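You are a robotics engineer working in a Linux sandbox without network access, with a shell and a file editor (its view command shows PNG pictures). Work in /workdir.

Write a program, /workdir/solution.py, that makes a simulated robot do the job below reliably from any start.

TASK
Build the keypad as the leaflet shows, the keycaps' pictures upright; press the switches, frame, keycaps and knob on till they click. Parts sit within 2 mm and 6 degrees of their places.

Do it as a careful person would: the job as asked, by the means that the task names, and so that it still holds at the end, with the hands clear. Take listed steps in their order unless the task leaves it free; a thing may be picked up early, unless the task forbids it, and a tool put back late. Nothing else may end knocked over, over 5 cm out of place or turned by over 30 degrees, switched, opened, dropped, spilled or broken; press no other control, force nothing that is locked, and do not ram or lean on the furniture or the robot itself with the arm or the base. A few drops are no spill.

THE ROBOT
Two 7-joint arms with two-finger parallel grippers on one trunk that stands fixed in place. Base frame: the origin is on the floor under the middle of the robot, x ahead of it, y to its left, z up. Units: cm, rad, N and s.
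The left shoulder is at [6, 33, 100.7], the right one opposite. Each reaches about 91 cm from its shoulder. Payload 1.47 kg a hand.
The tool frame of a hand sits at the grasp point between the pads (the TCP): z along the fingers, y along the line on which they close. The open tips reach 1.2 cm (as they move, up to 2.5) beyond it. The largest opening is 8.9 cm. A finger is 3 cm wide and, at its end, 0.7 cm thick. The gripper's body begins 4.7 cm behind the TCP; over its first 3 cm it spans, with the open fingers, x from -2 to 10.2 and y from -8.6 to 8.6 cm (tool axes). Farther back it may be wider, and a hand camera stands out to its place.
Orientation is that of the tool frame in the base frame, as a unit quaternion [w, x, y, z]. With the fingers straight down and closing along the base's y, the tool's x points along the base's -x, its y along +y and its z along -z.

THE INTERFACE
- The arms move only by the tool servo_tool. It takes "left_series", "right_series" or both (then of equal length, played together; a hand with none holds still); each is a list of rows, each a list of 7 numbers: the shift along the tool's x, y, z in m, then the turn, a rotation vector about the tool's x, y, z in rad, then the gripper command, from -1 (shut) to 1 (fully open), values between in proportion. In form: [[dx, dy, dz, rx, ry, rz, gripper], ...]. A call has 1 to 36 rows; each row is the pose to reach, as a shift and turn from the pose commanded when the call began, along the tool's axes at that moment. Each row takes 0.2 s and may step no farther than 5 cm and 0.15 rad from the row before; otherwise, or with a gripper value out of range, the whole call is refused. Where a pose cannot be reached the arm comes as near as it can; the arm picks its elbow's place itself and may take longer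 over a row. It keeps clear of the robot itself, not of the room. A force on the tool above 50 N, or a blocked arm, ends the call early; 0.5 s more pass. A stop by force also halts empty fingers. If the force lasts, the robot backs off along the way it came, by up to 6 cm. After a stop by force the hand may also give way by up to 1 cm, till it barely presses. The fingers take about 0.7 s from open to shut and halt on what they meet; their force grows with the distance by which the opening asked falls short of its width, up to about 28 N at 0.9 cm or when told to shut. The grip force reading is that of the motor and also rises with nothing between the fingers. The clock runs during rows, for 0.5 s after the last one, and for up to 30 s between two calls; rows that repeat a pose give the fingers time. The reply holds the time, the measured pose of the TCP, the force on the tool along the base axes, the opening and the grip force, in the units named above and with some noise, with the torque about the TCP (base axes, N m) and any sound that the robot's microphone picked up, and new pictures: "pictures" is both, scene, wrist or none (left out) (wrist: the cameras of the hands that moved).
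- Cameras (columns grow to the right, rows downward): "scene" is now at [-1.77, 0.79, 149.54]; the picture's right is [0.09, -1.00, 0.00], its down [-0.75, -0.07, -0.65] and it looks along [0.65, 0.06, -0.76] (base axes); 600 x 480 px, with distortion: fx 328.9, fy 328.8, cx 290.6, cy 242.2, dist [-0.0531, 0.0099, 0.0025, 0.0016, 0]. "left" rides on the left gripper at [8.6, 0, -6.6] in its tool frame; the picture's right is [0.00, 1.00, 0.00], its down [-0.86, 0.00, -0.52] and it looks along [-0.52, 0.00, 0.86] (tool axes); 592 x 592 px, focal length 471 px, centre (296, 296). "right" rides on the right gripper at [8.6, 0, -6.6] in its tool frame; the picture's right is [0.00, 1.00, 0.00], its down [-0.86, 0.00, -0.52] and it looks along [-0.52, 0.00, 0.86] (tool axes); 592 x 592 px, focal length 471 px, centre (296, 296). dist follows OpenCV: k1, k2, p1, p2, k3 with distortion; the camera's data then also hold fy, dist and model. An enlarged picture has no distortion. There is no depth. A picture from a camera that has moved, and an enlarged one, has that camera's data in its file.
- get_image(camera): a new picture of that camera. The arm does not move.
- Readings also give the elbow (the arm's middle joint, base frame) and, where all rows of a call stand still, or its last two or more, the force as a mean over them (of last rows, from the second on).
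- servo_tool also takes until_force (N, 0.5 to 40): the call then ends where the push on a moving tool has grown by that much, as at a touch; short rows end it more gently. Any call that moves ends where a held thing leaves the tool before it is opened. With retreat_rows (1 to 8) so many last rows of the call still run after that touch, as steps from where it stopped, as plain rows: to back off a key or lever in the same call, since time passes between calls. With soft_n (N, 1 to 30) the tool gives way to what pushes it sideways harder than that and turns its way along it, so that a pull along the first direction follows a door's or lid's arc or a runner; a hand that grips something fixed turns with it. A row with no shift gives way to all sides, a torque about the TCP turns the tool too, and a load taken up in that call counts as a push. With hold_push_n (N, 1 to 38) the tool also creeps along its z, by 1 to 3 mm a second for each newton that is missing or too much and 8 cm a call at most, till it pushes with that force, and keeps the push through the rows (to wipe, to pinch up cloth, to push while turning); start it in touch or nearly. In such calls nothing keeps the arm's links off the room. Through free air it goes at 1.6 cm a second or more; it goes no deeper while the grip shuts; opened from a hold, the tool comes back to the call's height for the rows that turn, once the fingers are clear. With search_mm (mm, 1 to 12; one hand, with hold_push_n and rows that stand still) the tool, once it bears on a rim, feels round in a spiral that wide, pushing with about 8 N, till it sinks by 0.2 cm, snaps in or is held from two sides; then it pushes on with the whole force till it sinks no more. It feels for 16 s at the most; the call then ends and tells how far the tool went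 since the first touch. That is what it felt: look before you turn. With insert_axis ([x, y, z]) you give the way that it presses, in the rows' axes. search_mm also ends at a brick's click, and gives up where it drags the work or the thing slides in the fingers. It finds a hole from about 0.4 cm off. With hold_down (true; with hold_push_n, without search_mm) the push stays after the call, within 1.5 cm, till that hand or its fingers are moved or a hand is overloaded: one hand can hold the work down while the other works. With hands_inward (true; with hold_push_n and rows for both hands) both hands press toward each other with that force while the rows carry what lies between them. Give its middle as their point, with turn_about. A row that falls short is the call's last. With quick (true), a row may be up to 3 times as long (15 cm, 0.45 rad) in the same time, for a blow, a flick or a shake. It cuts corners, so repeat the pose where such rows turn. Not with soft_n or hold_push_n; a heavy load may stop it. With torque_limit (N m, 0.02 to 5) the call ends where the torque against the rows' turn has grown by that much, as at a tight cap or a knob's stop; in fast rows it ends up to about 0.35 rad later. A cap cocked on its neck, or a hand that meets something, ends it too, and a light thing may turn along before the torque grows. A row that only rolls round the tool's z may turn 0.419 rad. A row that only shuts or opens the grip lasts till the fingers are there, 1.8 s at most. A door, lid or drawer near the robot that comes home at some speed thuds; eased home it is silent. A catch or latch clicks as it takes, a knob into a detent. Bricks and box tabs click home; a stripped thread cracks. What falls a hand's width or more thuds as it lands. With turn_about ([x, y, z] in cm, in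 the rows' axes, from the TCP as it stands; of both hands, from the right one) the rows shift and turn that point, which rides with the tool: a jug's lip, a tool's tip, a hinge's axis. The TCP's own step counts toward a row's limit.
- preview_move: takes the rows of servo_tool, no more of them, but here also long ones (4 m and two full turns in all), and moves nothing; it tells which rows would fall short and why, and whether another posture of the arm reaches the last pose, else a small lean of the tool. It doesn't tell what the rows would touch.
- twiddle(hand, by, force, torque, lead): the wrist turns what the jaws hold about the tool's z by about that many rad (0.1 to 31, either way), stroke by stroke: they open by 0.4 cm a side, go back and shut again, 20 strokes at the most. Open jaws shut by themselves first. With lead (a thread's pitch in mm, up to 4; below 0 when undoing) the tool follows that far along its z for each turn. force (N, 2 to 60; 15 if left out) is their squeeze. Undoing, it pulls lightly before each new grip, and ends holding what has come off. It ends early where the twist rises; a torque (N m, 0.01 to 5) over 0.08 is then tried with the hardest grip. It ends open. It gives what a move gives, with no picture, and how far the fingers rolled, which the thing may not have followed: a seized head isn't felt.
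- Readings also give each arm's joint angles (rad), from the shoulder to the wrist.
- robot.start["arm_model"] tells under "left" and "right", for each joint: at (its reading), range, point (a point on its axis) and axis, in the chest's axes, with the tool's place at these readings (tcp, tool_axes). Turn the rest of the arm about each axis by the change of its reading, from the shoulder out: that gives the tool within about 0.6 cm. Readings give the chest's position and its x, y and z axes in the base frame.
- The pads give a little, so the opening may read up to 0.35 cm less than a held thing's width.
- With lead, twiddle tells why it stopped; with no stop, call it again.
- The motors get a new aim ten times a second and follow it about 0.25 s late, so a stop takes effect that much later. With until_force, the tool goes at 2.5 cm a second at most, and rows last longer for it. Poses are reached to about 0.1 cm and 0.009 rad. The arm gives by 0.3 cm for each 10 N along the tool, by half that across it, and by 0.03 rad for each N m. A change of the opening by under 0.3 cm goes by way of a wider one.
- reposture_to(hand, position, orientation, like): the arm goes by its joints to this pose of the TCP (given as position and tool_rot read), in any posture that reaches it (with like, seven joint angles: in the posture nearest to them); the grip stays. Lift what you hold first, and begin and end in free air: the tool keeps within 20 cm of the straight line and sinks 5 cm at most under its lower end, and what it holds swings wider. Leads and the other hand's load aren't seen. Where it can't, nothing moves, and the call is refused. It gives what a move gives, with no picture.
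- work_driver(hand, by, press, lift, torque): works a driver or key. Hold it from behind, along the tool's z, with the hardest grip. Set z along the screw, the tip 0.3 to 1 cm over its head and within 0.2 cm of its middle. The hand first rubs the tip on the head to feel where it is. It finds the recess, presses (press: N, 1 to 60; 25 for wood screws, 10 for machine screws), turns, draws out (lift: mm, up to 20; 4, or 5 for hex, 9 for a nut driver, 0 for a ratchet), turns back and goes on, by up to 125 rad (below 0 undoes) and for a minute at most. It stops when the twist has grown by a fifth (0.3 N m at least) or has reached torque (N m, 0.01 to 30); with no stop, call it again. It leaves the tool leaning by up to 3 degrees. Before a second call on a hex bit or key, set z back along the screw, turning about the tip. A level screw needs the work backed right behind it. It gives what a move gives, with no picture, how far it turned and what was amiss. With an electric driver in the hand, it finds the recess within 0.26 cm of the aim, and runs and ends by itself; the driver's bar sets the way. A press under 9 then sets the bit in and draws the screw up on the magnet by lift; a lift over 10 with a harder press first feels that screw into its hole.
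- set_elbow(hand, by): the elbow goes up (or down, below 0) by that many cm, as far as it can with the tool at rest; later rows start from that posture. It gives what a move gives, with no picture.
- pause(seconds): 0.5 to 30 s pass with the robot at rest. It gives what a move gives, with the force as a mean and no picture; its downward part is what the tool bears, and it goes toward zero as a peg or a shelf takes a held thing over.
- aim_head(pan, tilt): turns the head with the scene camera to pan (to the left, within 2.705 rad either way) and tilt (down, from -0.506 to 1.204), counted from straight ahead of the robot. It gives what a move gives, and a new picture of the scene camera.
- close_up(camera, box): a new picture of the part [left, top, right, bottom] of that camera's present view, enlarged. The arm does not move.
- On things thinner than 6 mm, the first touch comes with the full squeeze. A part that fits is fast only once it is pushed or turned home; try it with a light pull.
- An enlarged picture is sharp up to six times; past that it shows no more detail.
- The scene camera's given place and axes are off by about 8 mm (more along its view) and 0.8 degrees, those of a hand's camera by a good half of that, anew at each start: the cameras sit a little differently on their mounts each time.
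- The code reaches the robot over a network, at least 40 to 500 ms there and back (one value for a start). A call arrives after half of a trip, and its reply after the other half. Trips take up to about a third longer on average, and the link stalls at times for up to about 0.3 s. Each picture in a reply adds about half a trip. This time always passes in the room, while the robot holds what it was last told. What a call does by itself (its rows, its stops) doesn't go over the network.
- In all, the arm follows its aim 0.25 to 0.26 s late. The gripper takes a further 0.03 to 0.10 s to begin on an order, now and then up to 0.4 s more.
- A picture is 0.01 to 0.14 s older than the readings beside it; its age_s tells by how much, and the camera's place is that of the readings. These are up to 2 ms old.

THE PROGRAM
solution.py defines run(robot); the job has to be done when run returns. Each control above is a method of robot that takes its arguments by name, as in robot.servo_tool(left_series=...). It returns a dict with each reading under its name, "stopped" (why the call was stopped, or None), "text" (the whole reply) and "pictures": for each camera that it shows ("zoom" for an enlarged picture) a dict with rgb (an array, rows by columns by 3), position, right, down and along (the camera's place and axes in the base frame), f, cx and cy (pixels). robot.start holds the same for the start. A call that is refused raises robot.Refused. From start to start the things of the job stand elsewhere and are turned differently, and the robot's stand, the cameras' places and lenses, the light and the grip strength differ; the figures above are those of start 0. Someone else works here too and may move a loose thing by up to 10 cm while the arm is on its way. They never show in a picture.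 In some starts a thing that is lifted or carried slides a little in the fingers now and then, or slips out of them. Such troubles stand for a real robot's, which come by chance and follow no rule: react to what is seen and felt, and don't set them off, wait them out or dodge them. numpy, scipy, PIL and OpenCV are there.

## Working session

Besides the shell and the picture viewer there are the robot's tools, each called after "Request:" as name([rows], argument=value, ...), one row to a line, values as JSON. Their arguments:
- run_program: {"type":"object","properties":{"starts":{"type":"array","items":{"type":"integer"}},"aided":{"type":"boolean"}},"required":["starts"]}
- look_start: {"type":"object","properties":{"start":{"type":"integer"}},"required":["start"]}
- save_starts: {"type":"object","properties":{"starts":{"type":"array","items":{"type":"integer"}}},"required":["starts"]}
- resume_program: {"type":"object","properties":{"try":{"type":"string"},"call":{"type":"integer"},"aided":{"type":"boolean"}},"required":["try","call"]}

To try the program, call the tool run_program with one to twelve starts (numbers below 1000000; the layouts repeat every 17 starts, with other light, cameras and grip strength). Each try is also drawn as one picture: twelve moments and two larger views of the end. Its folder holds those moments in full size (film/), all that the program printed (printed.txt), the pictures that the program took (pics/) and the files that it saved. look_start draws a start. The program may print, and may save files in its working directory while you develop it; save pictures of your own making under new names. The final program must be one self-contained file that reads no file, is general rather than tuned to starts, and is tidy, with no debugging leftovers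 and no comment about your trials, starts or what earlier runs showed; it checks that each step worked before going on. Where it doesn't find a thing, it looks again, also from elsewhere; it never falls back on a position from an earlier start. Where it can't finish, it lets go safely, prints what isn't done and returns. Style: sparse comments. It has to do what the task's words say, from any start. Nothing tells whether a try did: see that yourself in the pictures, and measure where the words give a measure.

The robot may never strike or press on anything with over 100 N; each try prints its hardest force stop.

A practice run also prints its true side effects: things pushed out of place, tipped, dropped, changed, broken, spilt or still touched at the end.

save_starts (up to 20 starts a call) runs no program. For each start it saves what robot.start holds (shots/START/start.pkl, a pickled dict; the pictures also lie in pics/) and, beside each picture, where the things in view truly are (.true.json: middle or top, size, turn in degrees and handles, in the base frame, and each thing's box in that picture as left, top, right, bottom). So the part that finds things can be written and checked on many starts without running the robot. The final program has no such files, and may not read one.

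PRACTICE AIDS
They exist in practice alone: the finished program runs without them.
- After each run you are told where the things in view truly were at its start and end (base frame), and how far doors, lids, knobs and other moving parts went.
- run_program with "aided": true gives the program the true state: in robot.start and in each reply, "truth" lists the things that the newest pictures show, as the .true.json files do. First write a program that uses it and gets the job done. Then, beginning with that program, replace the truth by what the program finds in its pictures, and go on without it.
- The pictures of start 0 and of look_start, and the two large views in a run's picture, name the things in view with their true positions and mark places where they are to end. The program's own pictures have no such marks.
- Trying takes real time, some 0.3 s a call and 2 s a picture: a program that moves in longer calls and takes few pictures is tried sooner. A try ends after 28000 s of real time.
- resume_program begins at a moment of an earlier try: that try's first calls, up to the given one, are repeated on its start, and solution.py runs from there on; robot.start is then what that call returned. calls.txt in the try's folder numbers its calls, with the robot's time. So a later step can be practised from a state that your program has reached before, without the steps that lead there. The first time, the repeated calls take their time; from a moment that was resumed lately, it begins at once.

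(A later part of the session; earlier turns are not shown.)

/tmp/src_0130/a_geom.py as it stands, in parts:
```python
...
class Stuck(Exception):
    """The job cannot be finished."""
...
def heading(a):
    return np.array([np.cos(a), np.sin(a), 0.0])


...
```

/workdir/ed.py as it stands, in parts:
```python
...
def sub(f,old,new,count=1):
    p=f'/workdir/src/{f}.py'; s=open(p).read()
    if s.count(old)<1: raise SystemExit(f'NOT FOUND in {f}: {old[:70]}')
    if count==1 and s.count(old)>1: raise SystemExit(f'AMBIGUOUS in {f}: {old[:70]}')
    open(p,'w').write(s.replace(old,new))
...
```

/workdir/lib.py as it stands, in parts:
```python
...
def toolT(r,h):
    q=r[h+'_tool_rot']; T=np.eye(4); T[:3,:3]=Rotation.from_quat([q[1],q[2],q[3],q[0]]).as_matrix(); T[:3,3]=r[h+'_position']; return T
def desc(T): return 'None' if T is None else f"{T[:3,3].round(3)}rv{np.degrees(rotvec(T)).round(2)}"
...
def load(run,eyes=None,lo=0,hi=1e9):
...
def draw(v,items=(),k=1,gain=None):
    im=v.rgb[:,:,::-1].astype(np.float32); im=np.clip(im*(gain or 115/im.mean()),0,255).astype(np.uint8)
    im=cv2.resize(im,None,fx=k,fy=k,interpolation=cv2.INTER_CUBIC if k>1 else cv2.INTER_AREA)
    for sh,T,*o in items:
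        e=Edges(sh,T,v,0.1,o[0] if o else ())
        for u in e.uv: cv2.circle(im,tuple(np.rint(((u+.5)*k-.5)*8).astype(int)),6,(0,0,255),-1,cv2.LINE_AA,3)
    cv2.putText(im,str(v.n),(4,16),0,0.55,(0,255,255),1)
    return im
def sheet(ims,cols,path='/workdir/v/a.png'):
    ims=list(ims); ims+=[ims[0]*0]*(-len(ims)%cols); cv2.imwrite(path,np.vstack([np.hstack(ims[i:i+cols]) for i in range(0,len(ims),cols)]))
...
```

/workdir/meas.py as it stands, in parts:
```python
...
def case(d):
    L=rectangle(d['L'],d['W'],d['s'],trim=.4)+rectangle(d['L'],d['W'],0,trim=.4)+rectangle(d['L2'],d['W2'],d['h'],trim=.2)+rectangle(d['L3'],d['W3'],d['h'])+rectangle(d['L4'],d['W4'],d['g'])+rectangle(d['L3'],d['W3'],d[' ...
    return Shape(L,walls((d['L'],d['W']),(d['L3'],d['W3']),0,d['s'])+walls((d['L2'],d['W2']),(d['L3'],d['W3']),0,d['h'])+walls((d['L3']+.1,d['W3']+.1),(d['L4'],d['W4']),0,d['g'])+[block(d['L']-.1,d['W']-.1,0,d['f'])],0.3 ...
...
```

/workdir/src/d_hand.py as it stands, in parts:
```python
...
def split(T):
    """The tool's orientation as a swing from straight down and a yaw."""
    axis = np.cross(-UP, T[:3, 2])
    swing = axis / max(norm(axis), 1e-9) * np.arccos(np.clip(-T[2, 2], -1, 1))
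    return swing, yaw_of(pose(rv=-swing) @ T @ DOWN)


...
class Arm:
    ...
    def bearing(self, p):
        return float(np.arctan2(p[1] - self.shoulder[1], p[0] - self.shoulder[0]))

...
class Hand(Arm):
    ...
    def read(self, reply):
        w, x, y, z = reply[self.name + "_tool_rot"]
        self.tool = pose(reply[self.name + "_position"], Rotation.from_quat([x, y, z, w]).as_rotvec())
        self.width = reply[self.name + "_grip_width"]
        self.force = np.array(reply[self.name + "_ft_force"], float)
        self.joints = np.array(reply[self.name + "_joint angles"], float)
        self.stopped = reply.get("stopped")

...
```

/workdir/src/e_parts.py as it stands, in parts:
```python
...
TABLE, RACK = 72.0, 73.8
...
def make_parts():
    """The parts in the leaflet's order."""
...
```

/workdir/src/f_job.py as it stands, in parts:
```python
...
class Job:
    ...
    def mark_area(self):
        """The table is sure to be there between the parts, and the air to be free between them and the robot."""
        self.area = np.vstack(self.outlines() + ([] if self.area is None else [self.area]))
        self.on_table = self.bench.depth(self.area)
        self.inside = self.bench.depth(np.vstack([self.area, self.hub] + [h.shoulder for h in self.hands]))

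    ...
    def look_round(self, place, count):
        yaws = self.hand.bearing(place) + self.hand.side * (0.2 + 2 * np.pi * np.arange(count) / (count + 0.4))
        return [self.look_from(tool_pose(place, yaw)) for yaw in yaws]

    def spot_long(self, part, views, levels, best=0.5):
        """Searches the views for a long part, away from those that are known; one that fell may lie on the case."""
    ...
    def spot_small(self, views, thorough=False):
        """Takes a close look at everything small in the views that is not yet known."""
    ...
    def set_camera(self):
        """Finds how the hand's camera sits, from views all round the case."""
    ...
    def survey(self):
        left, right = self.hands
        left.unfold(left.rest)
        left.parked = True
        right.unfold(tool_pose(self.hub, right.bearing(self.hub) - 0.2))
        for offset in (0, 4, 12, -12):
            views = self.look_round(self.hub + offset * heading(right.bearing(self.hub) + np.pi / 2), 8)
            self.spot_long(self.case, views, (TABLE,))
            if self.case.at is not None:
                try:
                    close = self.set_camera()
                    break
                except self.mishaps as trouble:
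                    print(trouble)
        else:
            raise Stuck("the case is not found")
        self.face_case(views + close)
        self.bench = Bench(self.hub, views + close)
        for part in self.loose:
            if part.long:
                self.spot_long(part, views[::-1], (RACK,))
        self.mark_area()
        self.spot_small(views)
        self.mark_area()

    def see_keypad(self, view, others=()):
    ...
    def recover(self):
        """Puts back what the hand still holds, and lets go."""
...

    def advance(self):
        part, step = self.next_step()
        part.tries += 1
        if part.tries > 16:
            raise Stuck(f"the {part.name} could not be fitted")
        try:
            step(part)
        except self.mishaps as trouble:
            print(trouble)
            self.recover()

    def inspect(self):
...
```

```bash
cd /workdir; export OMP_NUM_THREADS=1; cat > /tmp/e1.py <<'E'
exec(open('/workdir/ed.py').read())
sub('f_job','''            views = self.look_round(self.hub + offset * heading(right.bearing(self.hub) + np.pi / 2), 8)
            self.spot_long(self.case, views, (TABLE,))
            if self.case.at is not None:
                try:
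                    close = self.set_camera()
                    break
                except self.mishaps as trouble:
                    print(trouble)
''','''            try:
                views = self.look_round(self.hub + offset * heading(right.bearing(self.hub) + np.pi / 2), 8)
                self.spot_long(self.case, views, (TABLE,))
                if self.case.at is not None:
                    close = self.set_camera()
                    break
            except self.mishaps as trouble:
                print(trouble)
''')
sub('f_job','''        self.spot_small(views)
        self.mark_area()
''','''        self.attempt(self.spot_small, views)
        self.mark_area()
''')
sub('f_job','''    def advance(self):
''','''    def attempt(self, step, subject):
        try:
            step(subject)
        except self.mishaps as trouble:
            print(trouble)
            self.recover()

    def advance(self):
''')
sub('f_job','''            raise Stuck(f"the {part.name} could not be fitted")
        try:
            step(part)
        except self.mishaps as trouble:
            print(trouble)
            self.recover()
''','''            raise Stuck(f"the {part.name} could not be fitted")
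        self.attempt(step, part)
''')
E
python3 /tmp/e1.py
cat > fin.sh <<'E'
cd /workdir; cat src/a_geom.py src/b_shapes0.py src/b_shapes1.py src/c_vision.py src/d_hand.py src/e_parts.py src/e_find.py src/f_grasp.py src/f_job.py > solution.py; python3 -m py_compile solution.py; wc -l solution.py; md5sum solution.py
E
sh b.sh; python3 -m pyflakes solution.py 2>&1 | head
```

```text
python3.13: No module named pyflakes
```

Request:
run_program(starts=[306,307,308,309,310,311,312,314,318,319,320,322], aided=false)

```text
start 306: the program ran to its end; ended at 1041 s after 612 calls; force stops 0; side effects: none; picture: runs/031_start306/film.png
truly, at the start (base frame, cm): keypad case middle [62.7, 7.6, 72.9], turned -57.0 degrees; damping pad middle [54.7, 27.1, 73.9], turned -83.0 degrees; circuit board middle [61.6, 27.9, 74.9], turned -83.0 degrees; brass plate middle [69.1, 28.9, 73.9], turned -83.0 degrees; key switch middle [51.1, 0.9, 72.8], turned -30.0 degrees; keycap middle [76.6, -16.0, 72.6], turned 117.0 degrees; key switch middle [60.3, -8.9, 72.8], turned -7.0 degrees; keycap middle [63.5, -14.2, 72.6], turned 42.0 degrees; key switch middle [81.7, -18.6, 72.8], turned 104.0 degrees; keycap middle [71.7, -15.4, 72.6], turned 127.0 degrees; key switch middle [63.9, -5.9, 72.8], turned -73.0 degrees; keycap middle [55.8, -15.0, 72.6], turned 18.0 degrees; key switch middle [68.1, -9.6, 72.8], turned 114.0 degrees; keycap middle [63.8, -22.0, 72.6], turned 102.0 degrees; top frame middle [77.8, 29.9, 74.2], turned -83.0 degrees; volume knob middle [80.8, -3.7, 72.9], turned -125.0 degrees
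truly, at the end (base frame, cm): keypad case middle [57.4, 2.3, 72.9], turned -89.0 degrees; circuit board middle [57.4, 2.4, 73.9], turned -89.0 degrees; brass plate middle [57.5, 2.4, 73.6], turned -89.0 degrees; key switch middle [57.5, -0.1, 74.0], turned -90.0 degrees; keycap middle [57.4, 7.5, 75.0], turned -89.0 degrees; key switch middle [57.4, 3.7, 74.0], turned 2.0 degrees; keycap middle [57.4, 5.6, 75.0], turned -89.0 degrees; key switch middle [57.5, 1.8, 74.0], turned 91.0 degrees; keycap middle [57.4, 3.7, 75.0], turned -89.0 degrees; key switch middle [57.4, 5.6, 74.0], turned 1.0 degrees; keycap middle [57.5, 1.8, 75.0], turned -89.0 degrees; key switch middle [57.4, 7.5, 74.0], turned 93.0 degrees; keycap middle [57.5, -0.1, 75.0], turned -89.0 degrees; top frame middle [57.4, 2.3, 73.9], turned -89.0 degrees; volume knob middle [57.5, -2.6, 74.8], turned -124.0 degrees; parts rest middle [66.6, 28.6, 72.9], turned -83.0 degrees
The keypad is built.
calls 612 cpu 47

start 307: the program ran to its end; ended at 1525 s after 740 calls; force stops 0; side effects: none; picture: runs/031_start307/film.png
truly, at the start (base frame, cm): keypad case middle [70.0, -6.0, 72.9], turned -90.0 degrees; damping pad middle [57.4, 18.1, 73.9], turned -88.0 degrees; circuit board middle [64.4, 18.3, 74.9], turned -88.0 degrees; brass plate middle [71.9, 18.5, 73.9], turned -88.0 degrees; key switch middle [75.6, -22.5, 72.8], turned 84.0 degrees; keycap middle [69.5, -18.6, 72.6], turned -81.0 degrees; key switch middle [52.2, -24.0, 72.8], turned -151.0 degrees; keycap middle [78.7, -7.6, 72.6], turned -5.0 degrees; key switch middle [72.0, -33.7, 72.8], turned 66.0 degrees; keycap middle [64.3, -1.2, 72.6], turned 79.0 degrees; key switch middle [52.1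, -9.9, 72.8], turned -57.0 degrees; keycap middle [56.5, -8.4, 72.6], turned -51.0 degrees; key switch middle [63.3, -33.8, 72.8], turned 120.0 degrees; keycap middle [59.5, -4.6, 72.6], turned 95.0 degrees; top frame middle [80.7, 18.7, 74.2], turned -88.0 degrees; volume knob middle [81.0, 1.6, 72.9], turned 109.0 degrees
truly, at the end (base frame, cm): keypad case middle [55.6, 2.9, 72.9], turned -104.0 degrees; circuit board middle [55.6, 2.9, 73.9], turned -104.0 degrees; brass plate middle [55.6, 2.9, 73.6], turned -104.0 degrees; key switch middle [55.5, 2.3, 74.0], turned 75.0 degrees; keycap middle [56.9, 7.9, 75.0], turned -105.0 degrees; key switch middle [56.9, 7.9, 74.1], turned -106.0 degrees; keycap middle [66.8, -7.2, 72.6], turned -1.0 degrees; key switch middle [55.0, 0.5, 74.0], turned 76.0 degrees; keycap middle [69.3, -4.5, 72.6], turned 170.0 degrees; key switch middle [55.9, 4.2, 74.0], turned -14.0 degrees; keycap middle [56.5, -8.4, 72.6], turned -51.0 degrees; key switch middle [56.4, 6.0, 74.1], turned 166.0 degrees; keycap middle [59.3, -5.4, 72.6], turned 72.0 degrees; top frame middle [55.6, 2.9, 73.9], turned -104.0 degrees; volume knob middle [81.0, 1.6, 72.9], turned 109.0 degrees; parts rest middle [69.4, 18.4, 72.9], turned -88.0 degrees
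the left hand did not get through (stopped in row 12 (left hand): the held thing left the tool; the commanded pose is now the measured one)
the fingers met something beside the camera
the fingers met something beside the camera
the fingers met something beside the camera
the fingers met something beside the camera
the fingers met something beside the camera
the fingers met something beside the camera
the fingers met something beside the camera
the fingers met something beside the camera
Not finished: the camera could not be fitted. Not fitted: camera, screen, chat, exit, knob.
calls 740 cpu 84

start 308: the program ran to its end; ended at 1123 s after 663 calls; force stops 0; side effects: none; picture: runs/031_start308/film.png
truly, at the start (base frame, cm): keypad case middle [57.4, 12.5, 72.9], turned 177.0 degrees; damping pad middle [53.9, 24.3, 73.9], turned -90.0 degrees; circuit board middle [60.9, 24.4, 74.9], turned -90.0 degrees; brass plate middle [68.4, 24.4, 73.9], turned -90.0 degrees; key switch middle [76.0, -12.2, 72.8], turned 53.0 degrees; keycap middle [62.1, -7.3, 72.6], turned -102.0 degrees; key switch middle [73.7, -23.8, 72.8], turned 1.0 degrees; keycap middle [68.8, 0.9, 72.6], turned -8.0 degrees; key switch middle [68.3, 8.0, 72.8], turned 81.0 degrees; keycap middle [78.0, -5.9, 72.6], turned -4.0 degrees; key switch middle [52.0, 1.4, 72.8], turned -107.0 degrees; keycap middle [68.5, -8.8, 72.6], turned 46.0 degrees; key switch middle [52.5, -15.1, 72.8], turned -80.0 degrees; keycap middle [58.8, 2.4, 72.6], turned 144.0 degrees; top frame middle [77.2, 24.5, 74.2], turned -90.0 degrees; volume knob middle [59.0, -11.7, 72.9], turned -144.0 degrees
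truly, at the end (base frame, cm): keypad case middle [58.7, 4.3, 72.9], turned -64.0 degrees; circuit board middle [58.8, 4.3, 73.9], turned -64.0 degrees; brass plate middle [58.8, 4.2, 73.6], turned -64.0 degrees; key switch middle [59.1, 3.7, 74.0], turned 113.0 degrees; keycap middle [56.6, 8.8, 75.0], turned -65.0 degrees; key switch middle [58.3, 5.4, 74.0], turned 24.0 degrees; keycap middle [57.4, 7.1, 75.0], turned -65.0 degrees; key switch middle [59.9, 2.0, 74.0], turned 116.0 degrees; keycap middle [58.3, 5.4, 75.0], turned -65.0 degrees; key switch middle [56.6, 8.8, 74.0], turned -65.0 degrees; keycap middle [59.1, 3.7, 75.0], turned -65.0 degrees; key switch middle [57.4, 7.1, 74.0], turned -67.0 degrees; keycap middle [59.9, 2.0, 75.0], turned -65.0 degrees; top frame middle [58.7, 4.3, 73.9], turned -65.0 degrees; volume knob middle [61.0, -0.2, 74.8], turned -149.0 degrees; parts rest middle [65.9, 24.4, 72.9], turned -90.0 degrees
The keypad is built.
calls 663 cpu 70

start 309: the program ran to its end; ended at 1117 s after 601 calls; force stops 0; side effects: none; picture: runs/031_start309/film.png
truly, at the start (base frame, cm): keypad case middle [55.9, -43.1, 72.9], turned -135.0 degrees; damping pad middle [58.9, -18.3, 73.9], turned -127.0 degrees; circuit board middle [64.5, -22.4, 74.9], turned -127.0 degrees; brass plate middle [70.5, -26.9, 73.9], turned -127.0 degrees; key switch middle [37.3, -48.1, 72.8], turned 138.0 degrees; keycap middle [35.5, -64.9, 72.6], turned -123.0 degrees; key switch middle [50.0, -34.2, 72.8], turned 85.0 degrees; key switch middle [50.5, -24.0, 72.8], turned -166.0 degrees; keycap middle [37.7, -55.1, 72.6], turned 14.0 degrees; key switch middle [40.4, -50.2, 72.8], turned -107.0 degrees; keycap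 middle [29.4, -51.1, 72.6], turned 165.0 degrees; key switch middle [44.0, -60.6, 72.8], turned -15.0 degrees; keycap middle [62.5, -50.4, 72.6], turned 90.0 degrees; top frame middle [77.6, -32.2, 74.2], turned -127.0 degrees; volume knob middle [44.8, -43.3, 72.9], turned -138.0 degrees; parts rest middle [68.5, -25.4, 72.9], turned -127.0 degrees
truly, at the end (base frame, cm): keypad case middle [53.7, -38.9, 72.9], turned -115.0 degrees; damping pad middle [53.8, -38.9, 72.6], turned -115.0 degrees; circuit board middle [53.8, -38.9, 73.9], turned -115.0 degrees; brass plate middle [53.8, -38.9, 73.6], turned -115.0 degrees; key switch middle [52.7, -41.2, 74.0], turned 65.0 degrees; keycap middle [55.9, -34.3, 75.0], turned -116.0 degrees; key switch middle [54.3, -37.7, 74.0], turned 156.0 degrees; keycap middle [55.1, -36.0, 75.0], turned -115.0 degrees; key switch middle [55.9, -34.3, 74.0], turned 157.0 degrees; keycap middle [54.3, -37.7, 75.0], turned -115.0 degrees; key switch middle [53.5, -39.5, 74.0], turned 155.0 degrees; keycap middle [53.5, -39.5, 75.0], turned -115.0 degrees; keycap middle [52.7, -41.2, 75.0], turned -116.0 degrees; top frame middle [53.7, -38.9, 73.9], turned -115.0 degrees; volume knob middle [51.7, -43.5, 74.8], turned -73.0 degrees; parts rest middle [68.5, -25.4, 72.9], turned -127.0 degrees
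the switch has slid in the fingers
the exit is not where it was
The keypad is built.
calls 601 cpu 55

start 310: the program ran to its end; ended at 1069 s after 644 calls; force stops 0; side effects: none; picture: runs/031_start310/film.png
truly, at the start (base frame, cm): keypad case middle [70.0, -6.0, 72.9], turned -90.0 degrees; damping pad middle [57.0, 15.1, 73.9], turned -68.0 degrees; circuit board middle [63.5, 17.7, 74.9], turned -68.0 degrees; brass plate middle [70.4, 20.6, 73.9], turned -68.0 degrees; key switch middle [61.5, 2.7, 72.8], turned -108.0 degrees; keycap middle [54.9, -38.4, 72.6], turned 164.0 degrees; key switch middle [53.9, 4.9, 72.8], turned -68.0 degrees; keycap middle [74.1, -36.3, 72.6], turned -175.0 degrees; key switch middle [62.2, -9.7, 72.8], turned -57.0 degrees; keycap middle [64.3, -27.9, 72.6], turned -124.0 degrees; key switch middle [76.2, -21.3, 72.8], turned -125.0 degrees; keycap middle [76.0, -28.0, 72.6], turned 7.0 degrees; key switch middle [79.9, -0.4, 72.8], turned 55.0 degrees; keycap middle [63.8, -4.2, 72.6], turned -32.0 degrees; top frame middle [78.5, 23.9, 74.2], turned -68.0 degrees; volume knob middle [53.4, -16.9, 72.9], turned -18.0 degrees
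truly, at the end (base frame, cm): keypad case middle [55.2, -6.2, 72.9], turned -101.0 degrees; circuit board middle [55.3, -6.3, 73.9], turned -101.0 degrees; brass plate middle [55.2, -6.3, 73.6], turned -101.0 degrees; key switch middle [56.2, -1.3, 74.0], turned 82.0 degrees; keycap middle [56.2, -1.3, 75.0], turned -101.0 degrees; key switch middle [54.8, -8.8, 74.0], turned -101.0 degrees; keycap middle [55.9, -3.2, 75.0], turned -101.0 degrees; key switch middle [55.9, -3.2, 74.0], turned -10.0 degrees; keycap middle [55.5, -5.0, 75.0], turned -101.0 degrees; key switch middle [55.5, -5.0, 74.0], turned 168.0 degrees; keycap middle [55.1, -6.9, 75.0], turned -101.0 degrees; key switch middle [55.1, -6.9, 74.0], turned 78.0 degrees; keycap middle [54.8, -8.8, 75.0], turned -102.0 degrees; top frame middle [55.2, -6.2, 73.9], turned -101.0 degrees; volume knob middle [54.3, -11.3, 74.8], turned 1.0 degrees; parts rest middle [68.1, 19.6, 72.9], turned -68.0 degrees
The keypad is built.
calls 644 cpu 57

start 311: the program ran to its end; ended at 1259 s after 686 calls; force stops 0; side effects: none; picture: runs/031_start311/film.png
truly, at the start (base frame, cm): keypad case middle [70.0, 4.0, 72.9], turned -90.0 degrees; damping pad middle [57.7, 26.1, 73.9], turned -95.0 degrees; circuit board middle [64.6, 25.5, 74.9], turned -95.0 degrees; brass plate middle [72.1, 24.9, 73.9], turned -95.0 degrees; key switch middle [55.2, 14.5, 72.8], turned 50.0 degrees; keycap middle [67.9, -18.0, 72.6], turned -59.0 degrees; key switch middle [63.6, 0.6, 72.8], turned -155.0 degrees; keycap middle [81.0, -3.5, 72.6], turned -82.0 degrees; key switch middle [59.4, 14.6, 72.8], turned -6.0 degrees; keycap middle [57.3, -0.9, 72.6], turned 94.0 degrees; key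 switch middle [54.5, 3.2, 72.8], turned -57.0 degrees; keycap middle [82.4, -21.5, 72.6], turned 54.0 degrees; key switch middle [65.1, -23.7, 72.8], turned -28.0 degrees; keycap middle [81.8, 11.5, 72.6], turned 144.0 degrees; top frame middle [80.9, 24.2, 74.2], turned -95.0 degrees; volume knob middle [56.9, -18.0, 72.9], turned -128.0 degrees
truly, at the end (base frame, cm): keypad case middle [57.4, 2.0, 72.9], turned -92.0 degrees; circuit board middle [57.4, 2.1, 73.9], turned -92.0 degrees; brass plate middle [57.4, 2.1, 73.6], turned -92.0 degrees; keycap middle [57.6, 7.2, 75.0], turned -91.0 degrees; key switch middle [57.4, 3.4, 74.0], turned 178.0 degrees; keycap middle [57.5, 5.3, 75.0], turned -92.0 degrees; key switch middle [57.3, -0.4, 74.0], turned 88.0 degrees; keycap middle [57.5, 3.4, 75.0], turned -92.0 degrees; keycap middle [57.4, 1.5, 75.0], turned -92.0 degrees; keycap middle [57.3, -0.4, 75.0], turned -92.0 degrees; top frame middle [57.4, 2.0, 73.9], turned -92.0 degrees; volume knob middle [57.2, -3.0, 74.8], turned -101.0 degrees; parts rest middle [69.6, 25.1, 72.9], turned -95.0 degrees
The keypad is built.
calls 686 cpu 72

start 312: the program ran to its end; ended at 1286 s after 716 calls; force stops 0; side effects: none; picture: runs/031_start312/film.png
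truly, at the start (base frame, cm): keypad case middle [66.9, 2.1, 72.9], turned -114.0 degrees; damping pad middle [57.3, 25.5, 73.9], turned -102.0 degrees; circuit board middle [64.2, 24.1, 74.9], turned -102.0 degrees; brass plate middle [71.5, 22.5, 73.9], turned -102.0 degrees; key switch middle [55.5, 9.4, 72.8], turned 136.0 degrees; keycap middle [81.0, -5.1, 72.6], turned -133.0 degrees; key switch middle [58.2, -7.1, 72.8], turned -37.0 degrees; keycap middle [56.4, -14.4, 72.6], turned 102.0 degrees; key switch middle [85.8, 0.2, 72.8], turned 105.0 degrees; keycap middle [73.7, -29.9, 72.6], turned 40.0 degrees; key switch middle [76.8, 2.2, 72.8], turned -108.0 degrees; keycap middle [53.7, -6.2, 72.6], turned -145.0 degrees; key switch middle [66.0, -23.1, 72.8], turned 171.0 degrees; keycap middle [73.4, -23.3, 72.6], turned 31.0 degrees; top frame middle [80.1, 20.7, 74.2], turned -102.0 degrees; volume knob middle [57.3, -21.9, 72.9], turned 46.0 degrees
truly, at the end (base frame, cm): keypad case middle [57.0, 3.9, 72.9], turned -81.0 degrees; circuit board middle [57.0, 3.9, 73.9], turned -81.0 degrees; brass plate middle [57.0, 3.9, 73.6], turned -81.0 degrees; key switch middle [56.2, 8.9, 74.0], turned 97.0 degrees; keycap middle [56.2, 8.9, 75.0], turned -81.0 degrees; key switch middle [56.8, 5.1, 74.0], turned -82.0 degrees; key switch middle [57.1, 3.3, 74.0], turned 98.0 degrees; keycap middle [56.8, 5.1, 75.0], turned -81.0 degrees; key switch middle [57.4, 1.4, 74.0], turned -81.0 degrees; keycap middle [57.1, 3.3, 75.0], turned -80.0 degrees; key switch middle [56.5, 7.0, 74.0], turned -172.0 degrees; keycap middle [57.4, 1.4, 75.0], turned -82.0 degrees; top frame middle [57.0, 3.9, 73.9], turned -81.0 degrees; volume knob middle [57.8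, -1.1, 74.8], turned 55.0 degrees; parts rest middle [69.1, 23.0, 72.9], turned -102.0 degrees
the pad is not where it was
the pad is not where it was
the right hand did not get through (stopped in row 17 (right hand): the held thing left the tool; the commanded pose is now the measured one)
The keypad is built.
calls 716 cpu 146

start 314: the program ran to its end; ended at 1148 s after 682 calls; force stops 0; side effects: none; picture: runs/031_start314/film.png
truly, at the start (base frame, cm): keypad case middle [58.8, 7.8, 72.9], turned 87.0 degrees; damping pad middle [56.1, 24.4, 73.9], turned -81.0 degrees; circuit board middle [63.0, 25.4, 74.9], turned -81.0 degrees; brass plate middle [70.4, 26.6, 73.9], turned -81.0 degrees; key switch middle [81.6, 4.4, 72.8], turned -108.0 degrees; keycap middle [74.8, -22.4, 72.6], turned 155.0 degrees; key switch middle [65.3, -13.8, 72.8], turned 125.0 degrees; keycap middle [80.5, 12.9, 72.6], turned -128.0 degrees; key switch middle [82.8, -14.0, 72.8], turned 79.0 degrees; keycap middle [62.8, -21.4, 72.6], turned 89.0 degrees; key switch middle [68.7, 1.6, 72.8], turned -98.0 degrees; keycap middle [64.3, -7.4, 72.6], turned 140.0 degrees; key switch middle [64.7, -30.8, 72.8], turned 20.0 degrees; keycap middle [59.6, -11.1, 72.6], turned -14.0 degrees; top frame middle [79.1, 27.9, 74.2], turned -81.0 degrees; volume knob middle [56.8, -4.0, 72.9], turned 68.0 degrees
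truly, at the end (base frame, cm): keypad case middle [60.4, 3.9, 72.9], turned -58.0 degrees; circuit board middle [60.5, 3.9, 73.9], turned -58.0 degrees; brass plate middle [60.4, 3.9, 73.6], turned -58.0 degrees; key switch middle [61.7, 1.8, 74.0], turned -58.0 degrees; keycap middle [57.7, 8.3, 75.0], turned -59.0 degrees; key switch middle [59.7, 5.0, 74.0], turned 121.0 degrees; keycap middle [58.7, 6.6, 75.0], turned -59.0 degrees; key switch middle [60.7, 3.4, 74.0], turned 121.0 degrees; keycap middle [59.7, 5.0, 75.0], turned -58.0 degrees; key switch middle [57.7, 8.3, 74.0], turned -59.0 degrees; keycap middle [60.7, 3.4, 75.0], turned -58.0 degrees; key switch middle [58.7, 6.6, 74.0], turned 32.0 degrees; keycap middle [61.7, 1.8, 75.0], turned -59.0 degrees; top frame middle [60.4, 3.9, 73.9], turned -58.0 degrees; volume knob middle [63.1, -0.4, 74.8], turned 70.0 degrees; parts rest middle [67.9, 26.2, 72.9], turned -81.0 degrees
the switch is not where it was
the switch has slid in the fingers
The keypad is built.
calls 682 cpu 68

start 318: the program ran to its end; ended at 1183 s after 683 calls; force stops 0; side effects: none; picture: runs/031_start318/film.png
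truly, at the start (base frame, cm): keypad case middle [70.0, -1.0, 72.9], turned -90.0 degrees; damping pad middle [57.9, 24.3, 73.9], turned -90.0 degrees; circuit board middle [64.9, 24.3, 74.9], turned -90.0 degrees; brass plate middle [72.4, 24.4, 73.9], turned -90.0 degrees; key switch middle [75.6, 3.4, 73.0], turned -64.0 degrees; keycap middle [58.4, -9.8, 72.6], turned -92.0 degrees; key switch middle [70.8, -13.9, 72.8], turned -144.0 degrees; keycap middle [68.8, -23.1, 72.6], turned -50.0 degrees; key switch middle [72.7, -27.3, 72.8], turned 98.0 degrees; keycap middle [62.3, -4.9, 72.6], turned -105.0 degrees; key switch middle [66.3, -14.3, 72.8], turned -55.0 degrees; keycap middle [57.7, -18.5, 72.6], turned 55.0 degrees; keycap middle [69.4, -32.9, 72.6], turned 8.0 degrees; top frame middle [81.2, 24.4, 74.2], turned -90.0 degrees; volume knob middle [53.2, -23.3, 72.9], turned -155.0 degrees; parts rest middle [69.9, 24.4, 72.9], turned -90.0 degrees
truly, at the end (base frame, cm): keypad case middle [56.5, 2.7, 72.9], turned -99.0 degrees; circuit board middle [56.6, 2.8, 73.9], turned -99.0 degrees; brass plate middle [56.5, 2.8, 73.6], turned -98.0 degrees; key switch middle [56.2, 0.3, 74.0], turned -99.0 degrees; keycap middle [57.3, 7.8, 75.0], turned -99.0 degrees; key switch middle [56.7, 4.0, 74.0], turned -97.0 degrees; keycap middle [57.0, 5.9, 75.0], turned -98.0 degrees; key switch middle [57.3, 7.8, 74.0], turned 82.0 degrees; keycap middle [56.8, 4.0, 75.0], turned -99.0 degrees; key switch middle [56.5, 2.1, 74.0], turned -9.0 degrees; keycap middle [56.5, 2.1, 75.0], turned -99.0 degrees; key switch middle [57.0, 5.9, 74.0], turned -8.0 degrees; keycap middle [56.2, 0.3, 75.0], turned -99.0 degrees; top frame middle [56.5, 2.7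, 73.9], turned -99.0 degrees; volume knob middle [55.8, -2.2, 74.8], turned -135.0 degrees; parts rest middle [69.9, 24.4, 72.9], turned -90.0 degrees
the switch has moved
the frame is not gripped as it should be
the camera is not where it was
The keypad is built.
calls 683 cpu 91

start 319: the program ran to its end; ended at 1267 s after 729 calls; force stops 0; side effects: none; picture: runs/031_start319/film.png
truly, at the start (base frame, cm): keypad case middle [55.9, -43.1, 72.9], turned -135.0 degrees; damping pad middle [60.9, -14.9, 73.9], turned -135.0 degrees; circuit board middle [65.9, -19.8, 74.9], turned -135.0 degrees; brass plate middle [71.2, -25.1, 73.9], turned -135.0 degrees; key switch middle [45.6, -67.3, 72.8], turned 96.0 degrees; keycap middle [32.9, -52.1, 72.6], turned -85.0 degrees; keycap middle [50.5, -37.9, 72.6], turned 126.0 degrees; key switch middle [59.9, -66.1, 72.8], turned 12.0 degrees; keycap middle [38.7, -43.3, 72.6], turned 28.0 degrees; key switch middle [42.5, -50.2, 72.8], turned -168.0 degrees; keycap middle [35.9, -49.6, 72.6], turned -52.0 degrees; key switch middle [46.5, -30.2, 72.8], turned -4.0 degrees; keycap middle [58.1, -32.6, 72.6], turned -111.0 degrees; top frame middle [77.5, -31.3, 74.2], turned -135.0 degrees; volume knob middle [50.7, -58.7, 72.9], turned -77.0 degrees; parts rest middle [69.5, -23.3, 72.9], turned -135.0 degrees
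truly, at the end (base frame, cm): keypad case middle [61.9, -54.1, 72.9], turned -118.0 degrees; damping pad middle [61.9, -54.2, 72.6], turned -118.0 degrees; circuit board middle [61.9, -54.2, 73.9], turned -118.0 degrees; brass plate middle [62.0, -54.1, 73.6], turned -119.0 degrees; key switch middle [60.8, -56.3, 74.0], turned 61.0 degrees; keycap middle [64.4, -49.7, 75.0], turned -118.0 degrees; key switch middle [62.6, -53.0, 74.0], turned -31.0 degrees; keycap middle [63.5, -51.3, 75.0], turned -119.0 degrees; key switch middle [61.7, -54.7, 74.0], turned -27.0 degrees; keycap middle [62.6, -53.0, 75.0], turned -119.0 degrees; key switch middle [63.5, -51.3, 74.0], turned -118.0 degrees; keycap middle [61.7, -54.7, 75.0], turned -118.0 degrees; key switch middle [64.4, -49.7, 74.0], turned 62.0 degrees; keycap middle [60.8, -56.3, 75.0], turned -119.0 degrees; top frame middle [61.9, -54.1, 73.9], turned -118.0 degrees; volume knob middle [59.6, -58.6, 74.8], turned -76.0 degrees
the right hand did not get through (stopped in row 10 (right hand): the held thing left the tool; the commanded pose is now the measured one)
the right hand did not get through (stopped in row 5 (right hand): the held thing left the tool; the commanded pose is now the measured one)
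the right hand did not get through (stopped in row 14 (right hand): the held thing left the tool; the commanded pose is now the measured one)
the screen has slid in the fingers
The keypad is built.
calls 729 cpu 87

start 320: the program ran to its end; ended at 1204 s after 623 calls; force stops 0; side effects: none; picture: runs/031_start320/film.png
truly, at the start (base frame, cm): keypad case middle [57.2, 8.1, 72.9], turned 30.0 degrees; damping pad middle [57.1, 30.7, 73.9], turned -107.0 degrees; circuit board middle [63.8, 28.6, 74.9], turned -107.0 degrees; brass plate middle [70.9, 26.3, 73.9], turned -107.0 degrees; key switch middle [60.0, -13.4, 72.8], turned 131.0 degrees; keycap middle [84.3, 6.7, 72.6], turned -117.0 degrees; key switch middle [70.2, 3.4, 72.8], turned 0.0 degrees; keycap middle [77.5, -28.4, 72.6], turned -130.0 degrees; key switch middle [80.0, -4.3, 72.8], turned -156.0 degrees; keycap middle [73.2, -15.3, 72.6], turned -147.0 degrees; key switch middle [59.1, -7.1, 72.8], turned -78.0 degrees; keycap middle [64.2, -1.7, 72.6], turned 24.0 degrees; key switch middle [57.6, -22.5, 72.8], turned -118.0 degrees; keycap middle [70.7, -21.7, 72.6], turned -114.0 degrees; top frame middle [79.3, 23.7, 74.2], turned -107.0 degrees; volume knob middle [52.9, -2.1, 72.9], turned -127.0 degrees
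truly, at the end (base frame, cm): keypad case middle [56.7, 4.7, 72.9], turned -78.0 degrees; circuit board middle [56.7, 4.7, 73.9], turned -78.0 degrees; brass plate middle [56.6, 4.7, 73.6], turned -78.0 degrees; key switch middle [56.8, 4.1, 74.0], turned -168.0 degrees; keycap middle [55.6, 9.7, 75.0], turned -79.0 degrees; key switch middle [56.0, 7.8, 74.0], turned 101.0 degrees; keycap middle [56.0, 7.8, 75.0], turned -78.0 degrees; key switch middle [57.2, 2.3, 74.0], turned -169.0 degrees; keycap middle [56.4, 6.0, 75.0], turned -78.0 degrees; key switch middle [55.6, 9.7, 74.0], turned -79.0 degrees; keycap middle [56.8, 4.1, 75.0], turned -78.0 degrees; key switch middle [56.4, 6.0, 74.0], turned -78.0 degrees; keycap middle [57.2, 2.3, 75.0], turned -78.0 degrees; top frame middle [56.7, 4.7, 73.9], turned -78.0 degrees; volume knob middle [57.7, -0.2, 74.8], turned -26.0 degrees; parts rest middle [68.6, 27.1, 72.9], turned -107.0 degrees
the board has moved
The keypad is built.
calls 623 cpu 75

start 322: the program ran to its end; ended at 1283 s after 655 calls; force stops 0; side effects: none; picture: runs/031_start322/film.png
truly, at the start (base frame, cm): keypad case middle [55.9, -43.1, 72.9], turned -135.0 degrees; damping pad middle [63.9, -16.9, 73.9], turned -127.0 degrees; circuit board middle [69.5, -21.1, 74.9], turned -127.0 degrees; brass plate middle [75.5, -25.6, 73.9], turned -127.0 degrees; key switch middle [49.5, -36.0, 72.8], turned 152.0 degrees; keycap middle [51.4, -60.8, 72.6], turned 96.0 degrees; key switch middle [35.6, -49.0, 72.8], turned -27.0 degrees; keycap middle [45.7, -51.0, 72.6], turned -15.0 degrees; key switch middle [37.2, -39.3, 72.8], turned -22.0 degrees; key switch middle [46.5, -43.9, 72.8], turned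 -126.0 degrees; keycap middle [65.4, -34.4, 72.6], turned 108.0 degrees; key switch middle [37.1, -60.7, 72.8], turned -133.0 degrees; keycap middle [42.3, -36.4, 72.6], turned 154.0 degrees; top frame middle [82.5, -30.9, 74.2], turned -127.0 degrees; volume knob middle [45.2, -33.4, 72.9], turned 113.0 degrees; parts rest middle [73.5, -24.1, 72.9], turned -127.0 degrees
truly, at the end (base frame, cm): keypad case middle [56.0, -34.2, 72.9], turned -102.0 degrees; damping pad middle [56.0, -34.3, 72.6], turned -102.0 degrees; circuit board middle [56.0, -34.3, 73.9], turned -102.0 degrees; brass plate middle [56.0, -34.2, 73.6], turned -102.0 degrees; keycap middle [57.1, -29.2, 75.0], turned -102.0 degrees; keycap middle [56.7, -31.1, 75.0], turned -102.0 degrees; key switch middle [55.4, -36.6, 74.0], turned -12.0 degrees; keycap middle [56.3, -32.9, 75.0], turned -102.0 degrees; keycap middle [55.9, -34.8, 75.0], turned -102.0 degrees; keycap middle [55.4, -36.6, 75.0], turned -102.0 degrees; top frame middle [56.0, -34.2, 73.9], turned -102.0 degrees; volume knob middle [54.9, -39.2, 74.8], turned 101.0 degrees; parts rest middle [73.5, -24.1, 72.9], turned -127.0 degrees
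The keypad is built.
calls 655 cpu 54
```

```bash
cd /workdir; export OMP_NUM_THREADS=1; grep -n "== cp" runs/031_start307/trace.txt | tail -32; sed -n '/install microphone/,$p' runs/031_start307/trace.txt | cut -c1-220 | head -110
```

```text
54:== cp 83 t 180.3 choose_site case
56:== cp 106 t 226.5 place_case case
63:== cp 132 t 286.2 install pad
77:== cp 183 t 384.4 install board
91:== cp 227 t 461.9 install plate
97:== cp 241 t 488.6 g plate
104:== cp 263 t 540.9 install plate
123:== cp 320 t 652.5 install switch
134:== cp 347 t 706.3 install switch
145:== cp 379 t 763.9 install switch
156:== cp 412 t 819.2 install switch
167:== cp 433 t 859.4 install switch
178:== cp 464 t 915.1 install frame
184:== cp 486 t 963.8 install frame
197:== cp 504 t 1004.2 install microphone
208:== cp 532 t 1055.2 install camera
215:== cp 548 t 1088.8 install camera
219:== cp 558 t 1109.7 g camera
222:== cp 573 t 1145.4 install camera
226:== cp 582 t 1168.1 g camera
230:== cp 599 t 1208.5 install camera
234:== cp 607 t 1223.2 g camera
238:== cp 623 t 1259.5 install camera
242:== cp 632 t 1278.9 g camera
245:== cp 647 t 1314.3 install camera
249:== cp 655 t 1332.0 g camera
253:== cp 671 t 1368.2 install camera
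257:== cp 680 t 1387.8 g camera
263:== cp 701 t 1440.5 install camera
267:== cp 710 t 1459.2 g camera
270:== cp 724 t 1489.4 install camera
274:== cp 733 t 1513.0 g camera
== cp 504 t 1004.2 install microphone
    find 513 microphone [ 69.5  -18.62  72.  ] 1.500 -> ([ 69.53 -18.65  72.  ]rv[  0.    0.  -81.3],0.923)
  confirm 513 microphone [ 69.5  -18.62  72.  ]rv[  0.    0.  -81.6] -> None
    settle 515 -> True
  take 516 microphone 0.571 R [ 69.5  -18.62  72.  ]rv[  0.    0.  -81.6] G(w1.85,l0.00) -> None
    fit sight [0.01 0.03 0.  ]rv[-0.  -0.   0.3] 0.99
    fit see_keypad [0.1 0.  0. ]rv[0.  0.  0.4] 0.83
    fit sight [-0.  0.  0.]rv[ 0.  0. -0.] 0.95
    settle 528 -> True
  line_up 528 -> ([56.65  7.15 77.03]rv[142.2 110.4   0. ],[[0.71 0.03 2.65]])
      # 529 servo_tool uf8 z5.10 F[-0.9, 0.5, 0.3] M[-0.01, 0.03, -0.01] w1.79 / heard: snap
== cp 532 t 1055.2 install camera
    find 536 camera [78.75 -7.58 72.  ] 1.500 -> ([78.65 -7.57 72.  ]rv[ 0.   0.  -4.6],0.982)
  confirm 536 camera [78.75 -7.58 72.  ]rv[ 0.   0.  -4.7] -> None
    settle 538 -> True
  take 539 camera 1.400 R [78.75 -7.58 72.  ]rv[ 0.   0.  -4.7] G(w1.85,l0.70) -> None
  free_place 539 G(w1.85,l0.70) [-0.42] -> [66.1  -7.21 74.86]rv[168.8  -1.3  61.6]
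  lower 545 [66.1  -7.21 74.86]rv[168.8  -1.3  61.6] -> 0.052
== cp 548 t 1088.8 install camera
    find 553 camera [66.61 -7.22 72.  ] 1.500 -> ([66.77 -7.17 72.  ]rv[ 0.   0.  -1.1],0.980)
  confirm 553 camera [66.61 -7.22 72.  ]rv[ 0.  -0.  -0.9] -> None
  take 555 TROUBLE the fingers met something beside the camera
== cp 558 t 1109.7 g camera
    recognise 573 -> (camera,camera,[66.75 -7.18 72.  ]rv[ 0.   0.  -0.6],0.910)
  locate 573 camera -> None
== cp 573 t 1145.4 install camera
    find 577 camera [66.75 -7.18 72.  ] 1.500 -> ([66.77 -7.17 72.  ]rv[ 0.   0.  -1.2],0.975)
  confirm 577 camera [66.75 -7.18 72.  ]rv[ 0.   0.  -0.6] -> None
  take 579 TROUBLE the fingers met something beside the camera
== cp 582 t 1168.1 g camera
    recognise 597 -> (None,None,None,0.000)
    recognise 599 -> (camera,camera,[66.73 -7.13 72.  ]rv[ 0.   0.  -1.5],0.926)
  locate 599 camera -> None
== cp 599 t 1208.5 install camera
    find 602 camera [66.73 -7.13 72.  ] 1.500 -> ([66.74 -7.2  72.  ]rv[ 0.   0.  -1.1],0.983)
  confirm 602 camera [66.73 -7.13 72.  ]rv[ 0.   0.  -1.5] -> None
  take 604 TROUBLE the fingers met something beside the camera
== cp 607 t 1223.2 g camera
    recognise 621 -> (None,None,None,0.000)
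    recognise 623 -> (camera,camera,[66.77 -7.19 72.  ]rv[ 0.   0.  -1.4],0.933)
  locate 623 camera -> None
== cp 623 t 1259.5 install camera
    find 627 camera [66.77 -7.19 72.  ] 1.500 -> ([66.78 -7.18 72.  ]rv[ 0.   0.  -0.9],0.983)
  confirm 627 camera [66.77 -7.19 72.  ]rv[ 0.   0.  -1.4] -> None
  take 629 TROUBLE the fingers met something beside the camera
== cp 632 t 1278.9 g camera
    recognise 647 -> (camera,camera,[66.81 -7.18 72.  ]rv[ 0.   0.  -0.6],0.907)
  locate 647 camera -> None
== cp 647 t 1314.3 install camera
    find 650 camera [66.81 -7.18 72.  ] 1.500 -> ([66.7 -7.2 72. ]rv[ 0.   0.  -1.2],0.983)
  confirm 650 camera [66.81 -7.18 72.  ]rv[ 0.   0.  -0.6] -> None
  take 652 TROUBLE the fingers met something beside the camera
== cp 655 t 1332.0 g camera
    recognise 669 -> (None,None,None,0.000)
    recognise 671 -> (camera,camera,[66.72 -7.16 72.  ]rv[ 0.   0.  -1.5],0.946)
  locate 671 camera -> None
== cp 671 t 1368.2 install camera
    find 675 camera [66.72 -7.16 72.  ] 1.500 -> ([66.76 -7.15 72.  ]rv[ 0.   0.  -0.9],0.983)
  confirm 675 camera [66.72 -7.16 72.  ]rv[ 0.   0.  -1.5] -> None
  take 677 TROUBLE the fingers met something beside the camera
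== cp 680 t 1387.8 g camera
    recognise 695 -> (None,None,None,0.000)
    recognise 697 -> (None,None,None,0.000)
    recognise 698 -> (None,None,None,0.000)
    recognise 701 -> (camera,camera,[66.73 -7.21 72.  ]rv[ 0.   0.  -0.7],0.913)
  locate 701 camera -> None
== cp 701 t 1440.5 install camera
    find 705 camera [66.73 -7.21 72.  ] 1.500 -> ([66.8  -7.24 72.  ]rv[ 0.   0.  -1.2],0.975)
  confirm 705 camera [66.73 -7.21 72.  ]rv[ 0.   0.  -0.7] -> None
  take 707 TROUBLE the fingers met something beside the camera
== cp 710 t 1459.2 g camera
    recognise 724 -> (camera,camera,[66.77 -7.18 72.  ]rv[ 0.   0.  -0.4],0.912)
  locate 724 camera -> None
== cp 724 t 1489.4 install camera
    find 728 camera [66.77 -7.18 72.  ] 1.500 -> ([66.77 -7.2  72.  ]rv[ 0.   0.  -1.2],0.983)
  confirm 728 camera [66.77 -7.18 72.  ]rv[ 0.   0.  -0.4] -> None
  take 730 TROUBLE the fingers met something beside the camera
== cp 733 t 1513.0 g camera
```

View /workdir/runs/031_start307/film.png

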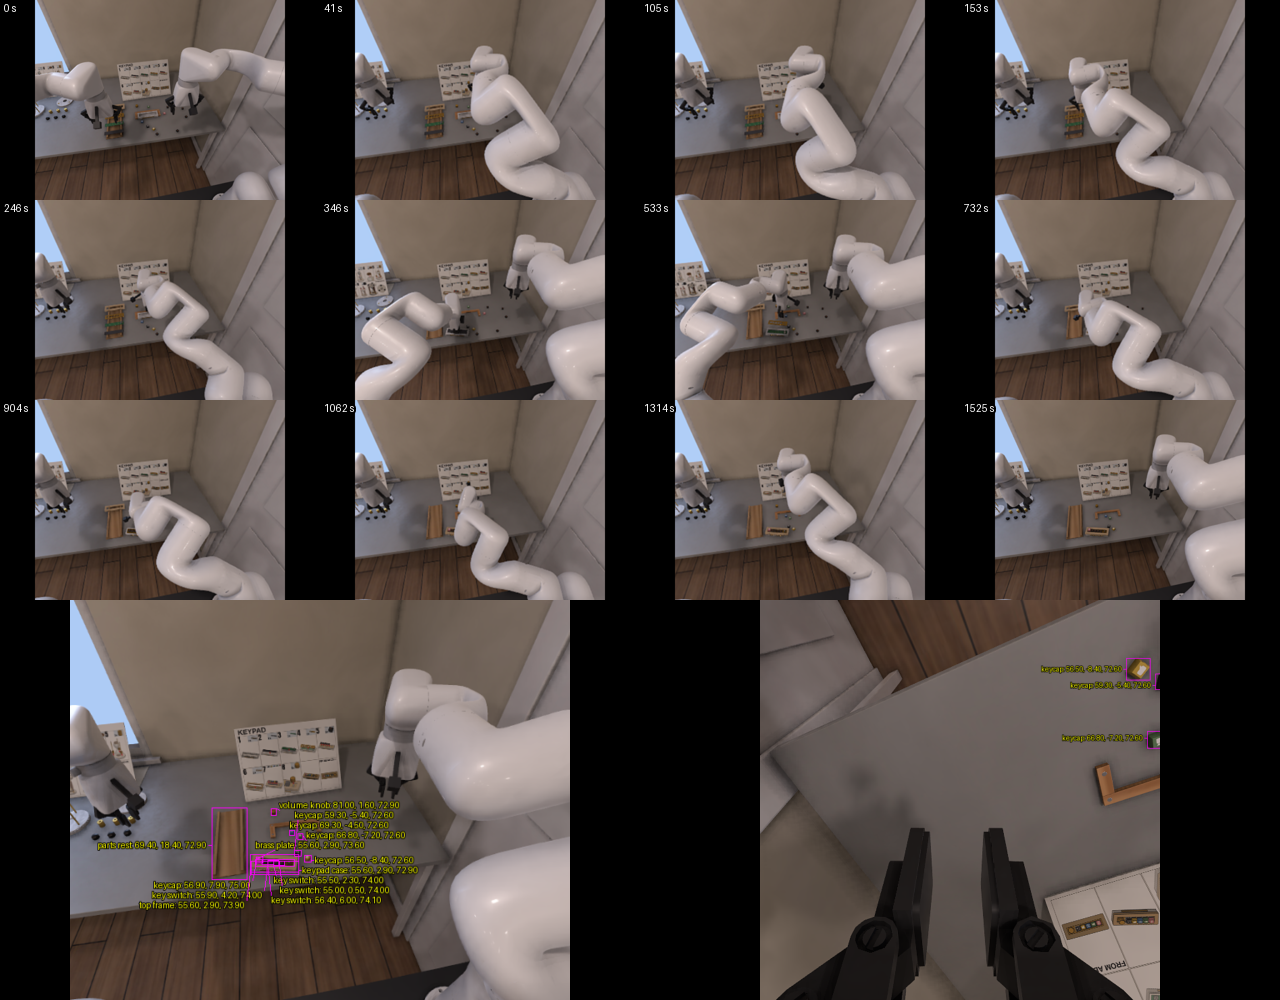

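```bash
cd /workdir; export OMP_NUM_THREADS=1; sed -n 36,62p runs/031_start307/trace.txt | cut -c1-160; python3 - <<'E'
exec(open('/workdir/lib.py').read())
L=pickle.load(open('runs/031_start307/log.pkl','rb'))
for n in (554,555,578,579,604,629,652,677,707,730):
    k,kw,r=L[n-1]; T=toolT(r,'right'); print(n,k,kw.get('until_force'),r['right_position'],np.round(np.degrees(split(T)[1])),split(T)[0],r['right_ft_force'],r['right_grip_width'],(r['stopped'] or '')[:30])
st=pickle.load(open('runs/031_start307/cp548.pkl','rb'))
for p,s in zip(make_parts(),st['parts']): print(p.name,desc(s[0]))
del L
V=load('031_start307',lo=545,hi=580); print(list(V))
ks=[k for k in V]; ks=[ks[0],ks[1],ks[3],ks[-3],ks[-2],ks[-1]]
sheet([draw(V[k],k=400/len(V[k].rgb)) for k in ks],3)
E
```

```text
   switch [ 63.25 -33.7   72.  ]rv[ 0.  0. 30.]
   switch [51.98 -9.91 72.  ]rv[ 0.   0.  32.5]
   switch [ 75.58 -22.45  72.  ]rv[ 0.   0.  83.8]
   switch [ 71.98 -33.7   72.  ]rv[ 0.   0.  65.9]
   frame None
   microphone [ 69.5  -18.62  72.  ]rv[  0.    0.  -81.6]
   camera [78.75 -7.58 72.  ]rv[ 0.   0.  -4.7]
   screen [64.25 -1.1  72.  ]rv[ 0.  0. 79.]
   chat [56.52 -8.39 72.  ]rv[  0.    0.  -50.7]
   exit [59.45 -4.61 72.  ]rv[ 0.   0.  95.3]
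   knob [80.91  1.53 72.  ]rv[0. 0. 0.]
== cp 64 t 140.9 g frame
    find 75 frame [70.07 12.25 72.  ] 32 -> ([82.52 20.08 72.  ]rv[ 0.   0.  91.8],0.502)
    find 75 frame [70.07 12.25 73.8 ] 32 -> ([80.58 18.67 73.8 ]rv[ 0.   0.  91.7],0.913)
    find 75 frame [70.07 12.25 73.  ] 32 -> ([81.44 19.2  73.  ]rv[ 0.   0.  91.8],0.768)
    perch 83 -> ([80.66 18.72 73.8 ]rv[ 0.   0.  91.7],0.979)
  study 83 frame [80.58 18.67 73.8 ] -> None
  locate 83 frame -> None
== cp 83 t 180.3 choose_site case
  set_camera 106 -> .
== cp 106 t 226.5 place_case case
    refit 114 -> ([70.01 -5.98 72.  ]rv[ -0.  -0. -90.],0.966)
  confirm 114 case [69.98 -6.02 72.  ]rv[ -0.   -0.  -90.4] -> None
    settle 117 -> True
  take 118 case 0.481 R [69.98 -6.02 72.  ]rv[ -0.   -0.  -90.4] G(w1.25,l0.00) -> None
  lower 123 [53.7   3.19 75.18]rv[141.9 110.7   0. ] -> 0.007
    fit see_keypad [ 0.01 -0.06  0.  ]rv[0.  0.  0.2] 0.86
554 servo_tool None [67.5, -7.13, 76.49] -1.0 [ 0. -0.  0.] [-0.2, 0.6, -0.8] 3.21 
555 servo_tool 4 [67.58, -7.21, 75.61] -1.0 [ 0. -0.  0.] [0.3, -0.3, 1.1] 3.21 stopped in row 6 (right hand):
578 servo_tool None [67.45, -7.14, 76.48] -1.0 [-0.002 -0.002  0.   ] [-0.6, 0.2, 0.4] 3.29 
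579 servo_tool 4 [67.54, -7.1, 75.62] -1.0 [-0.    -0.002  0.   ] [-0.5, 0.1, 1.5] 3.29 stopped in row 7 (right hand):
604 servo_tool 4 [67.52, -7.18, 75.59] 179.0 [-0.    -0.004  0.   ] [0.6, -0.4, 1.5] 3.29 stopped in row 7 (right hand):
629 servo_tool 4 [67.41, -7.13, 75.62] -1.0 [-0.002  0.002  0.   ] [1.0, 0.3, 0.5] 3.24 stopped in row 5 (right hand):
652 servo_tool 4 [67.52, -7.19, 75.62] 179.0 [ 0.002 -0.004  0.   ] [-0.5, -0.4, 0.0] 3.3 stopped in row 6 (right hand):
677 servo_tool 4 [67.53, -7.16, 75.61] -1.0 [ 0.004 -0.006  0.   ] [0.3, 0.3, 1.5] 3.25 stopped in row 6 (right hand):
707 servo_tool 4 [67.49, -7.21, 75.61] 179.0 [-0.002  0.     0.   ] [-0.9, 0.6, 1.6] 3.23 stopped in row 5 (right hand):
730 servo_tool 4 [67.47, -7.24, 75.61] -1.0 [-0.    -0.002  0.   ] [-1.3, 0.6, 0.1] 3.33 stopped in row 6 (right hand):
case [55.622  2.881 72.   ]rv[  -0.     -0.   -104.01]
pad None
board None
plate None
switch [ 52.231 -23.964  72.   ]rv[  -0.     -0.   -150.93]
switch [ 63.295 -33.835  72.   ]rv[  -0.     -0.   -150.23]
switch [52.051 -9.973 72.   ]rv[  -0.     -0.   -147.47]
switch [ 75.623 -22.507  72.   ]rv[ -0.    -0.   -96.07]
switch [ 72.002 -33.749  72.   ]rv[  -0.     -0.   -113.88]
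frame [67.408 18.137 73.8  ]rv[  0.    0.  -88.7]
microphone [ 69.525 -18.648  72.   ]rv[  0.     0.   -81.28]
camera [66.614 -7.222 72.   ]rv[ 0.   -0.   -0.87]
screen [64.253 -1.103 72.   ]rv[ 0.    0.   78.95]
chat [56.523 -8.386 72.   ]rv[  0.    0.  -50.7]
exit [59.452 -4.613 72.   ]rv[ 0.    0.   95.32]
knob [80.907  1.529 72.   ]rv[0. 0. 0.]
[553, 563, 566, 568, 570, 572, 573, 577]
```

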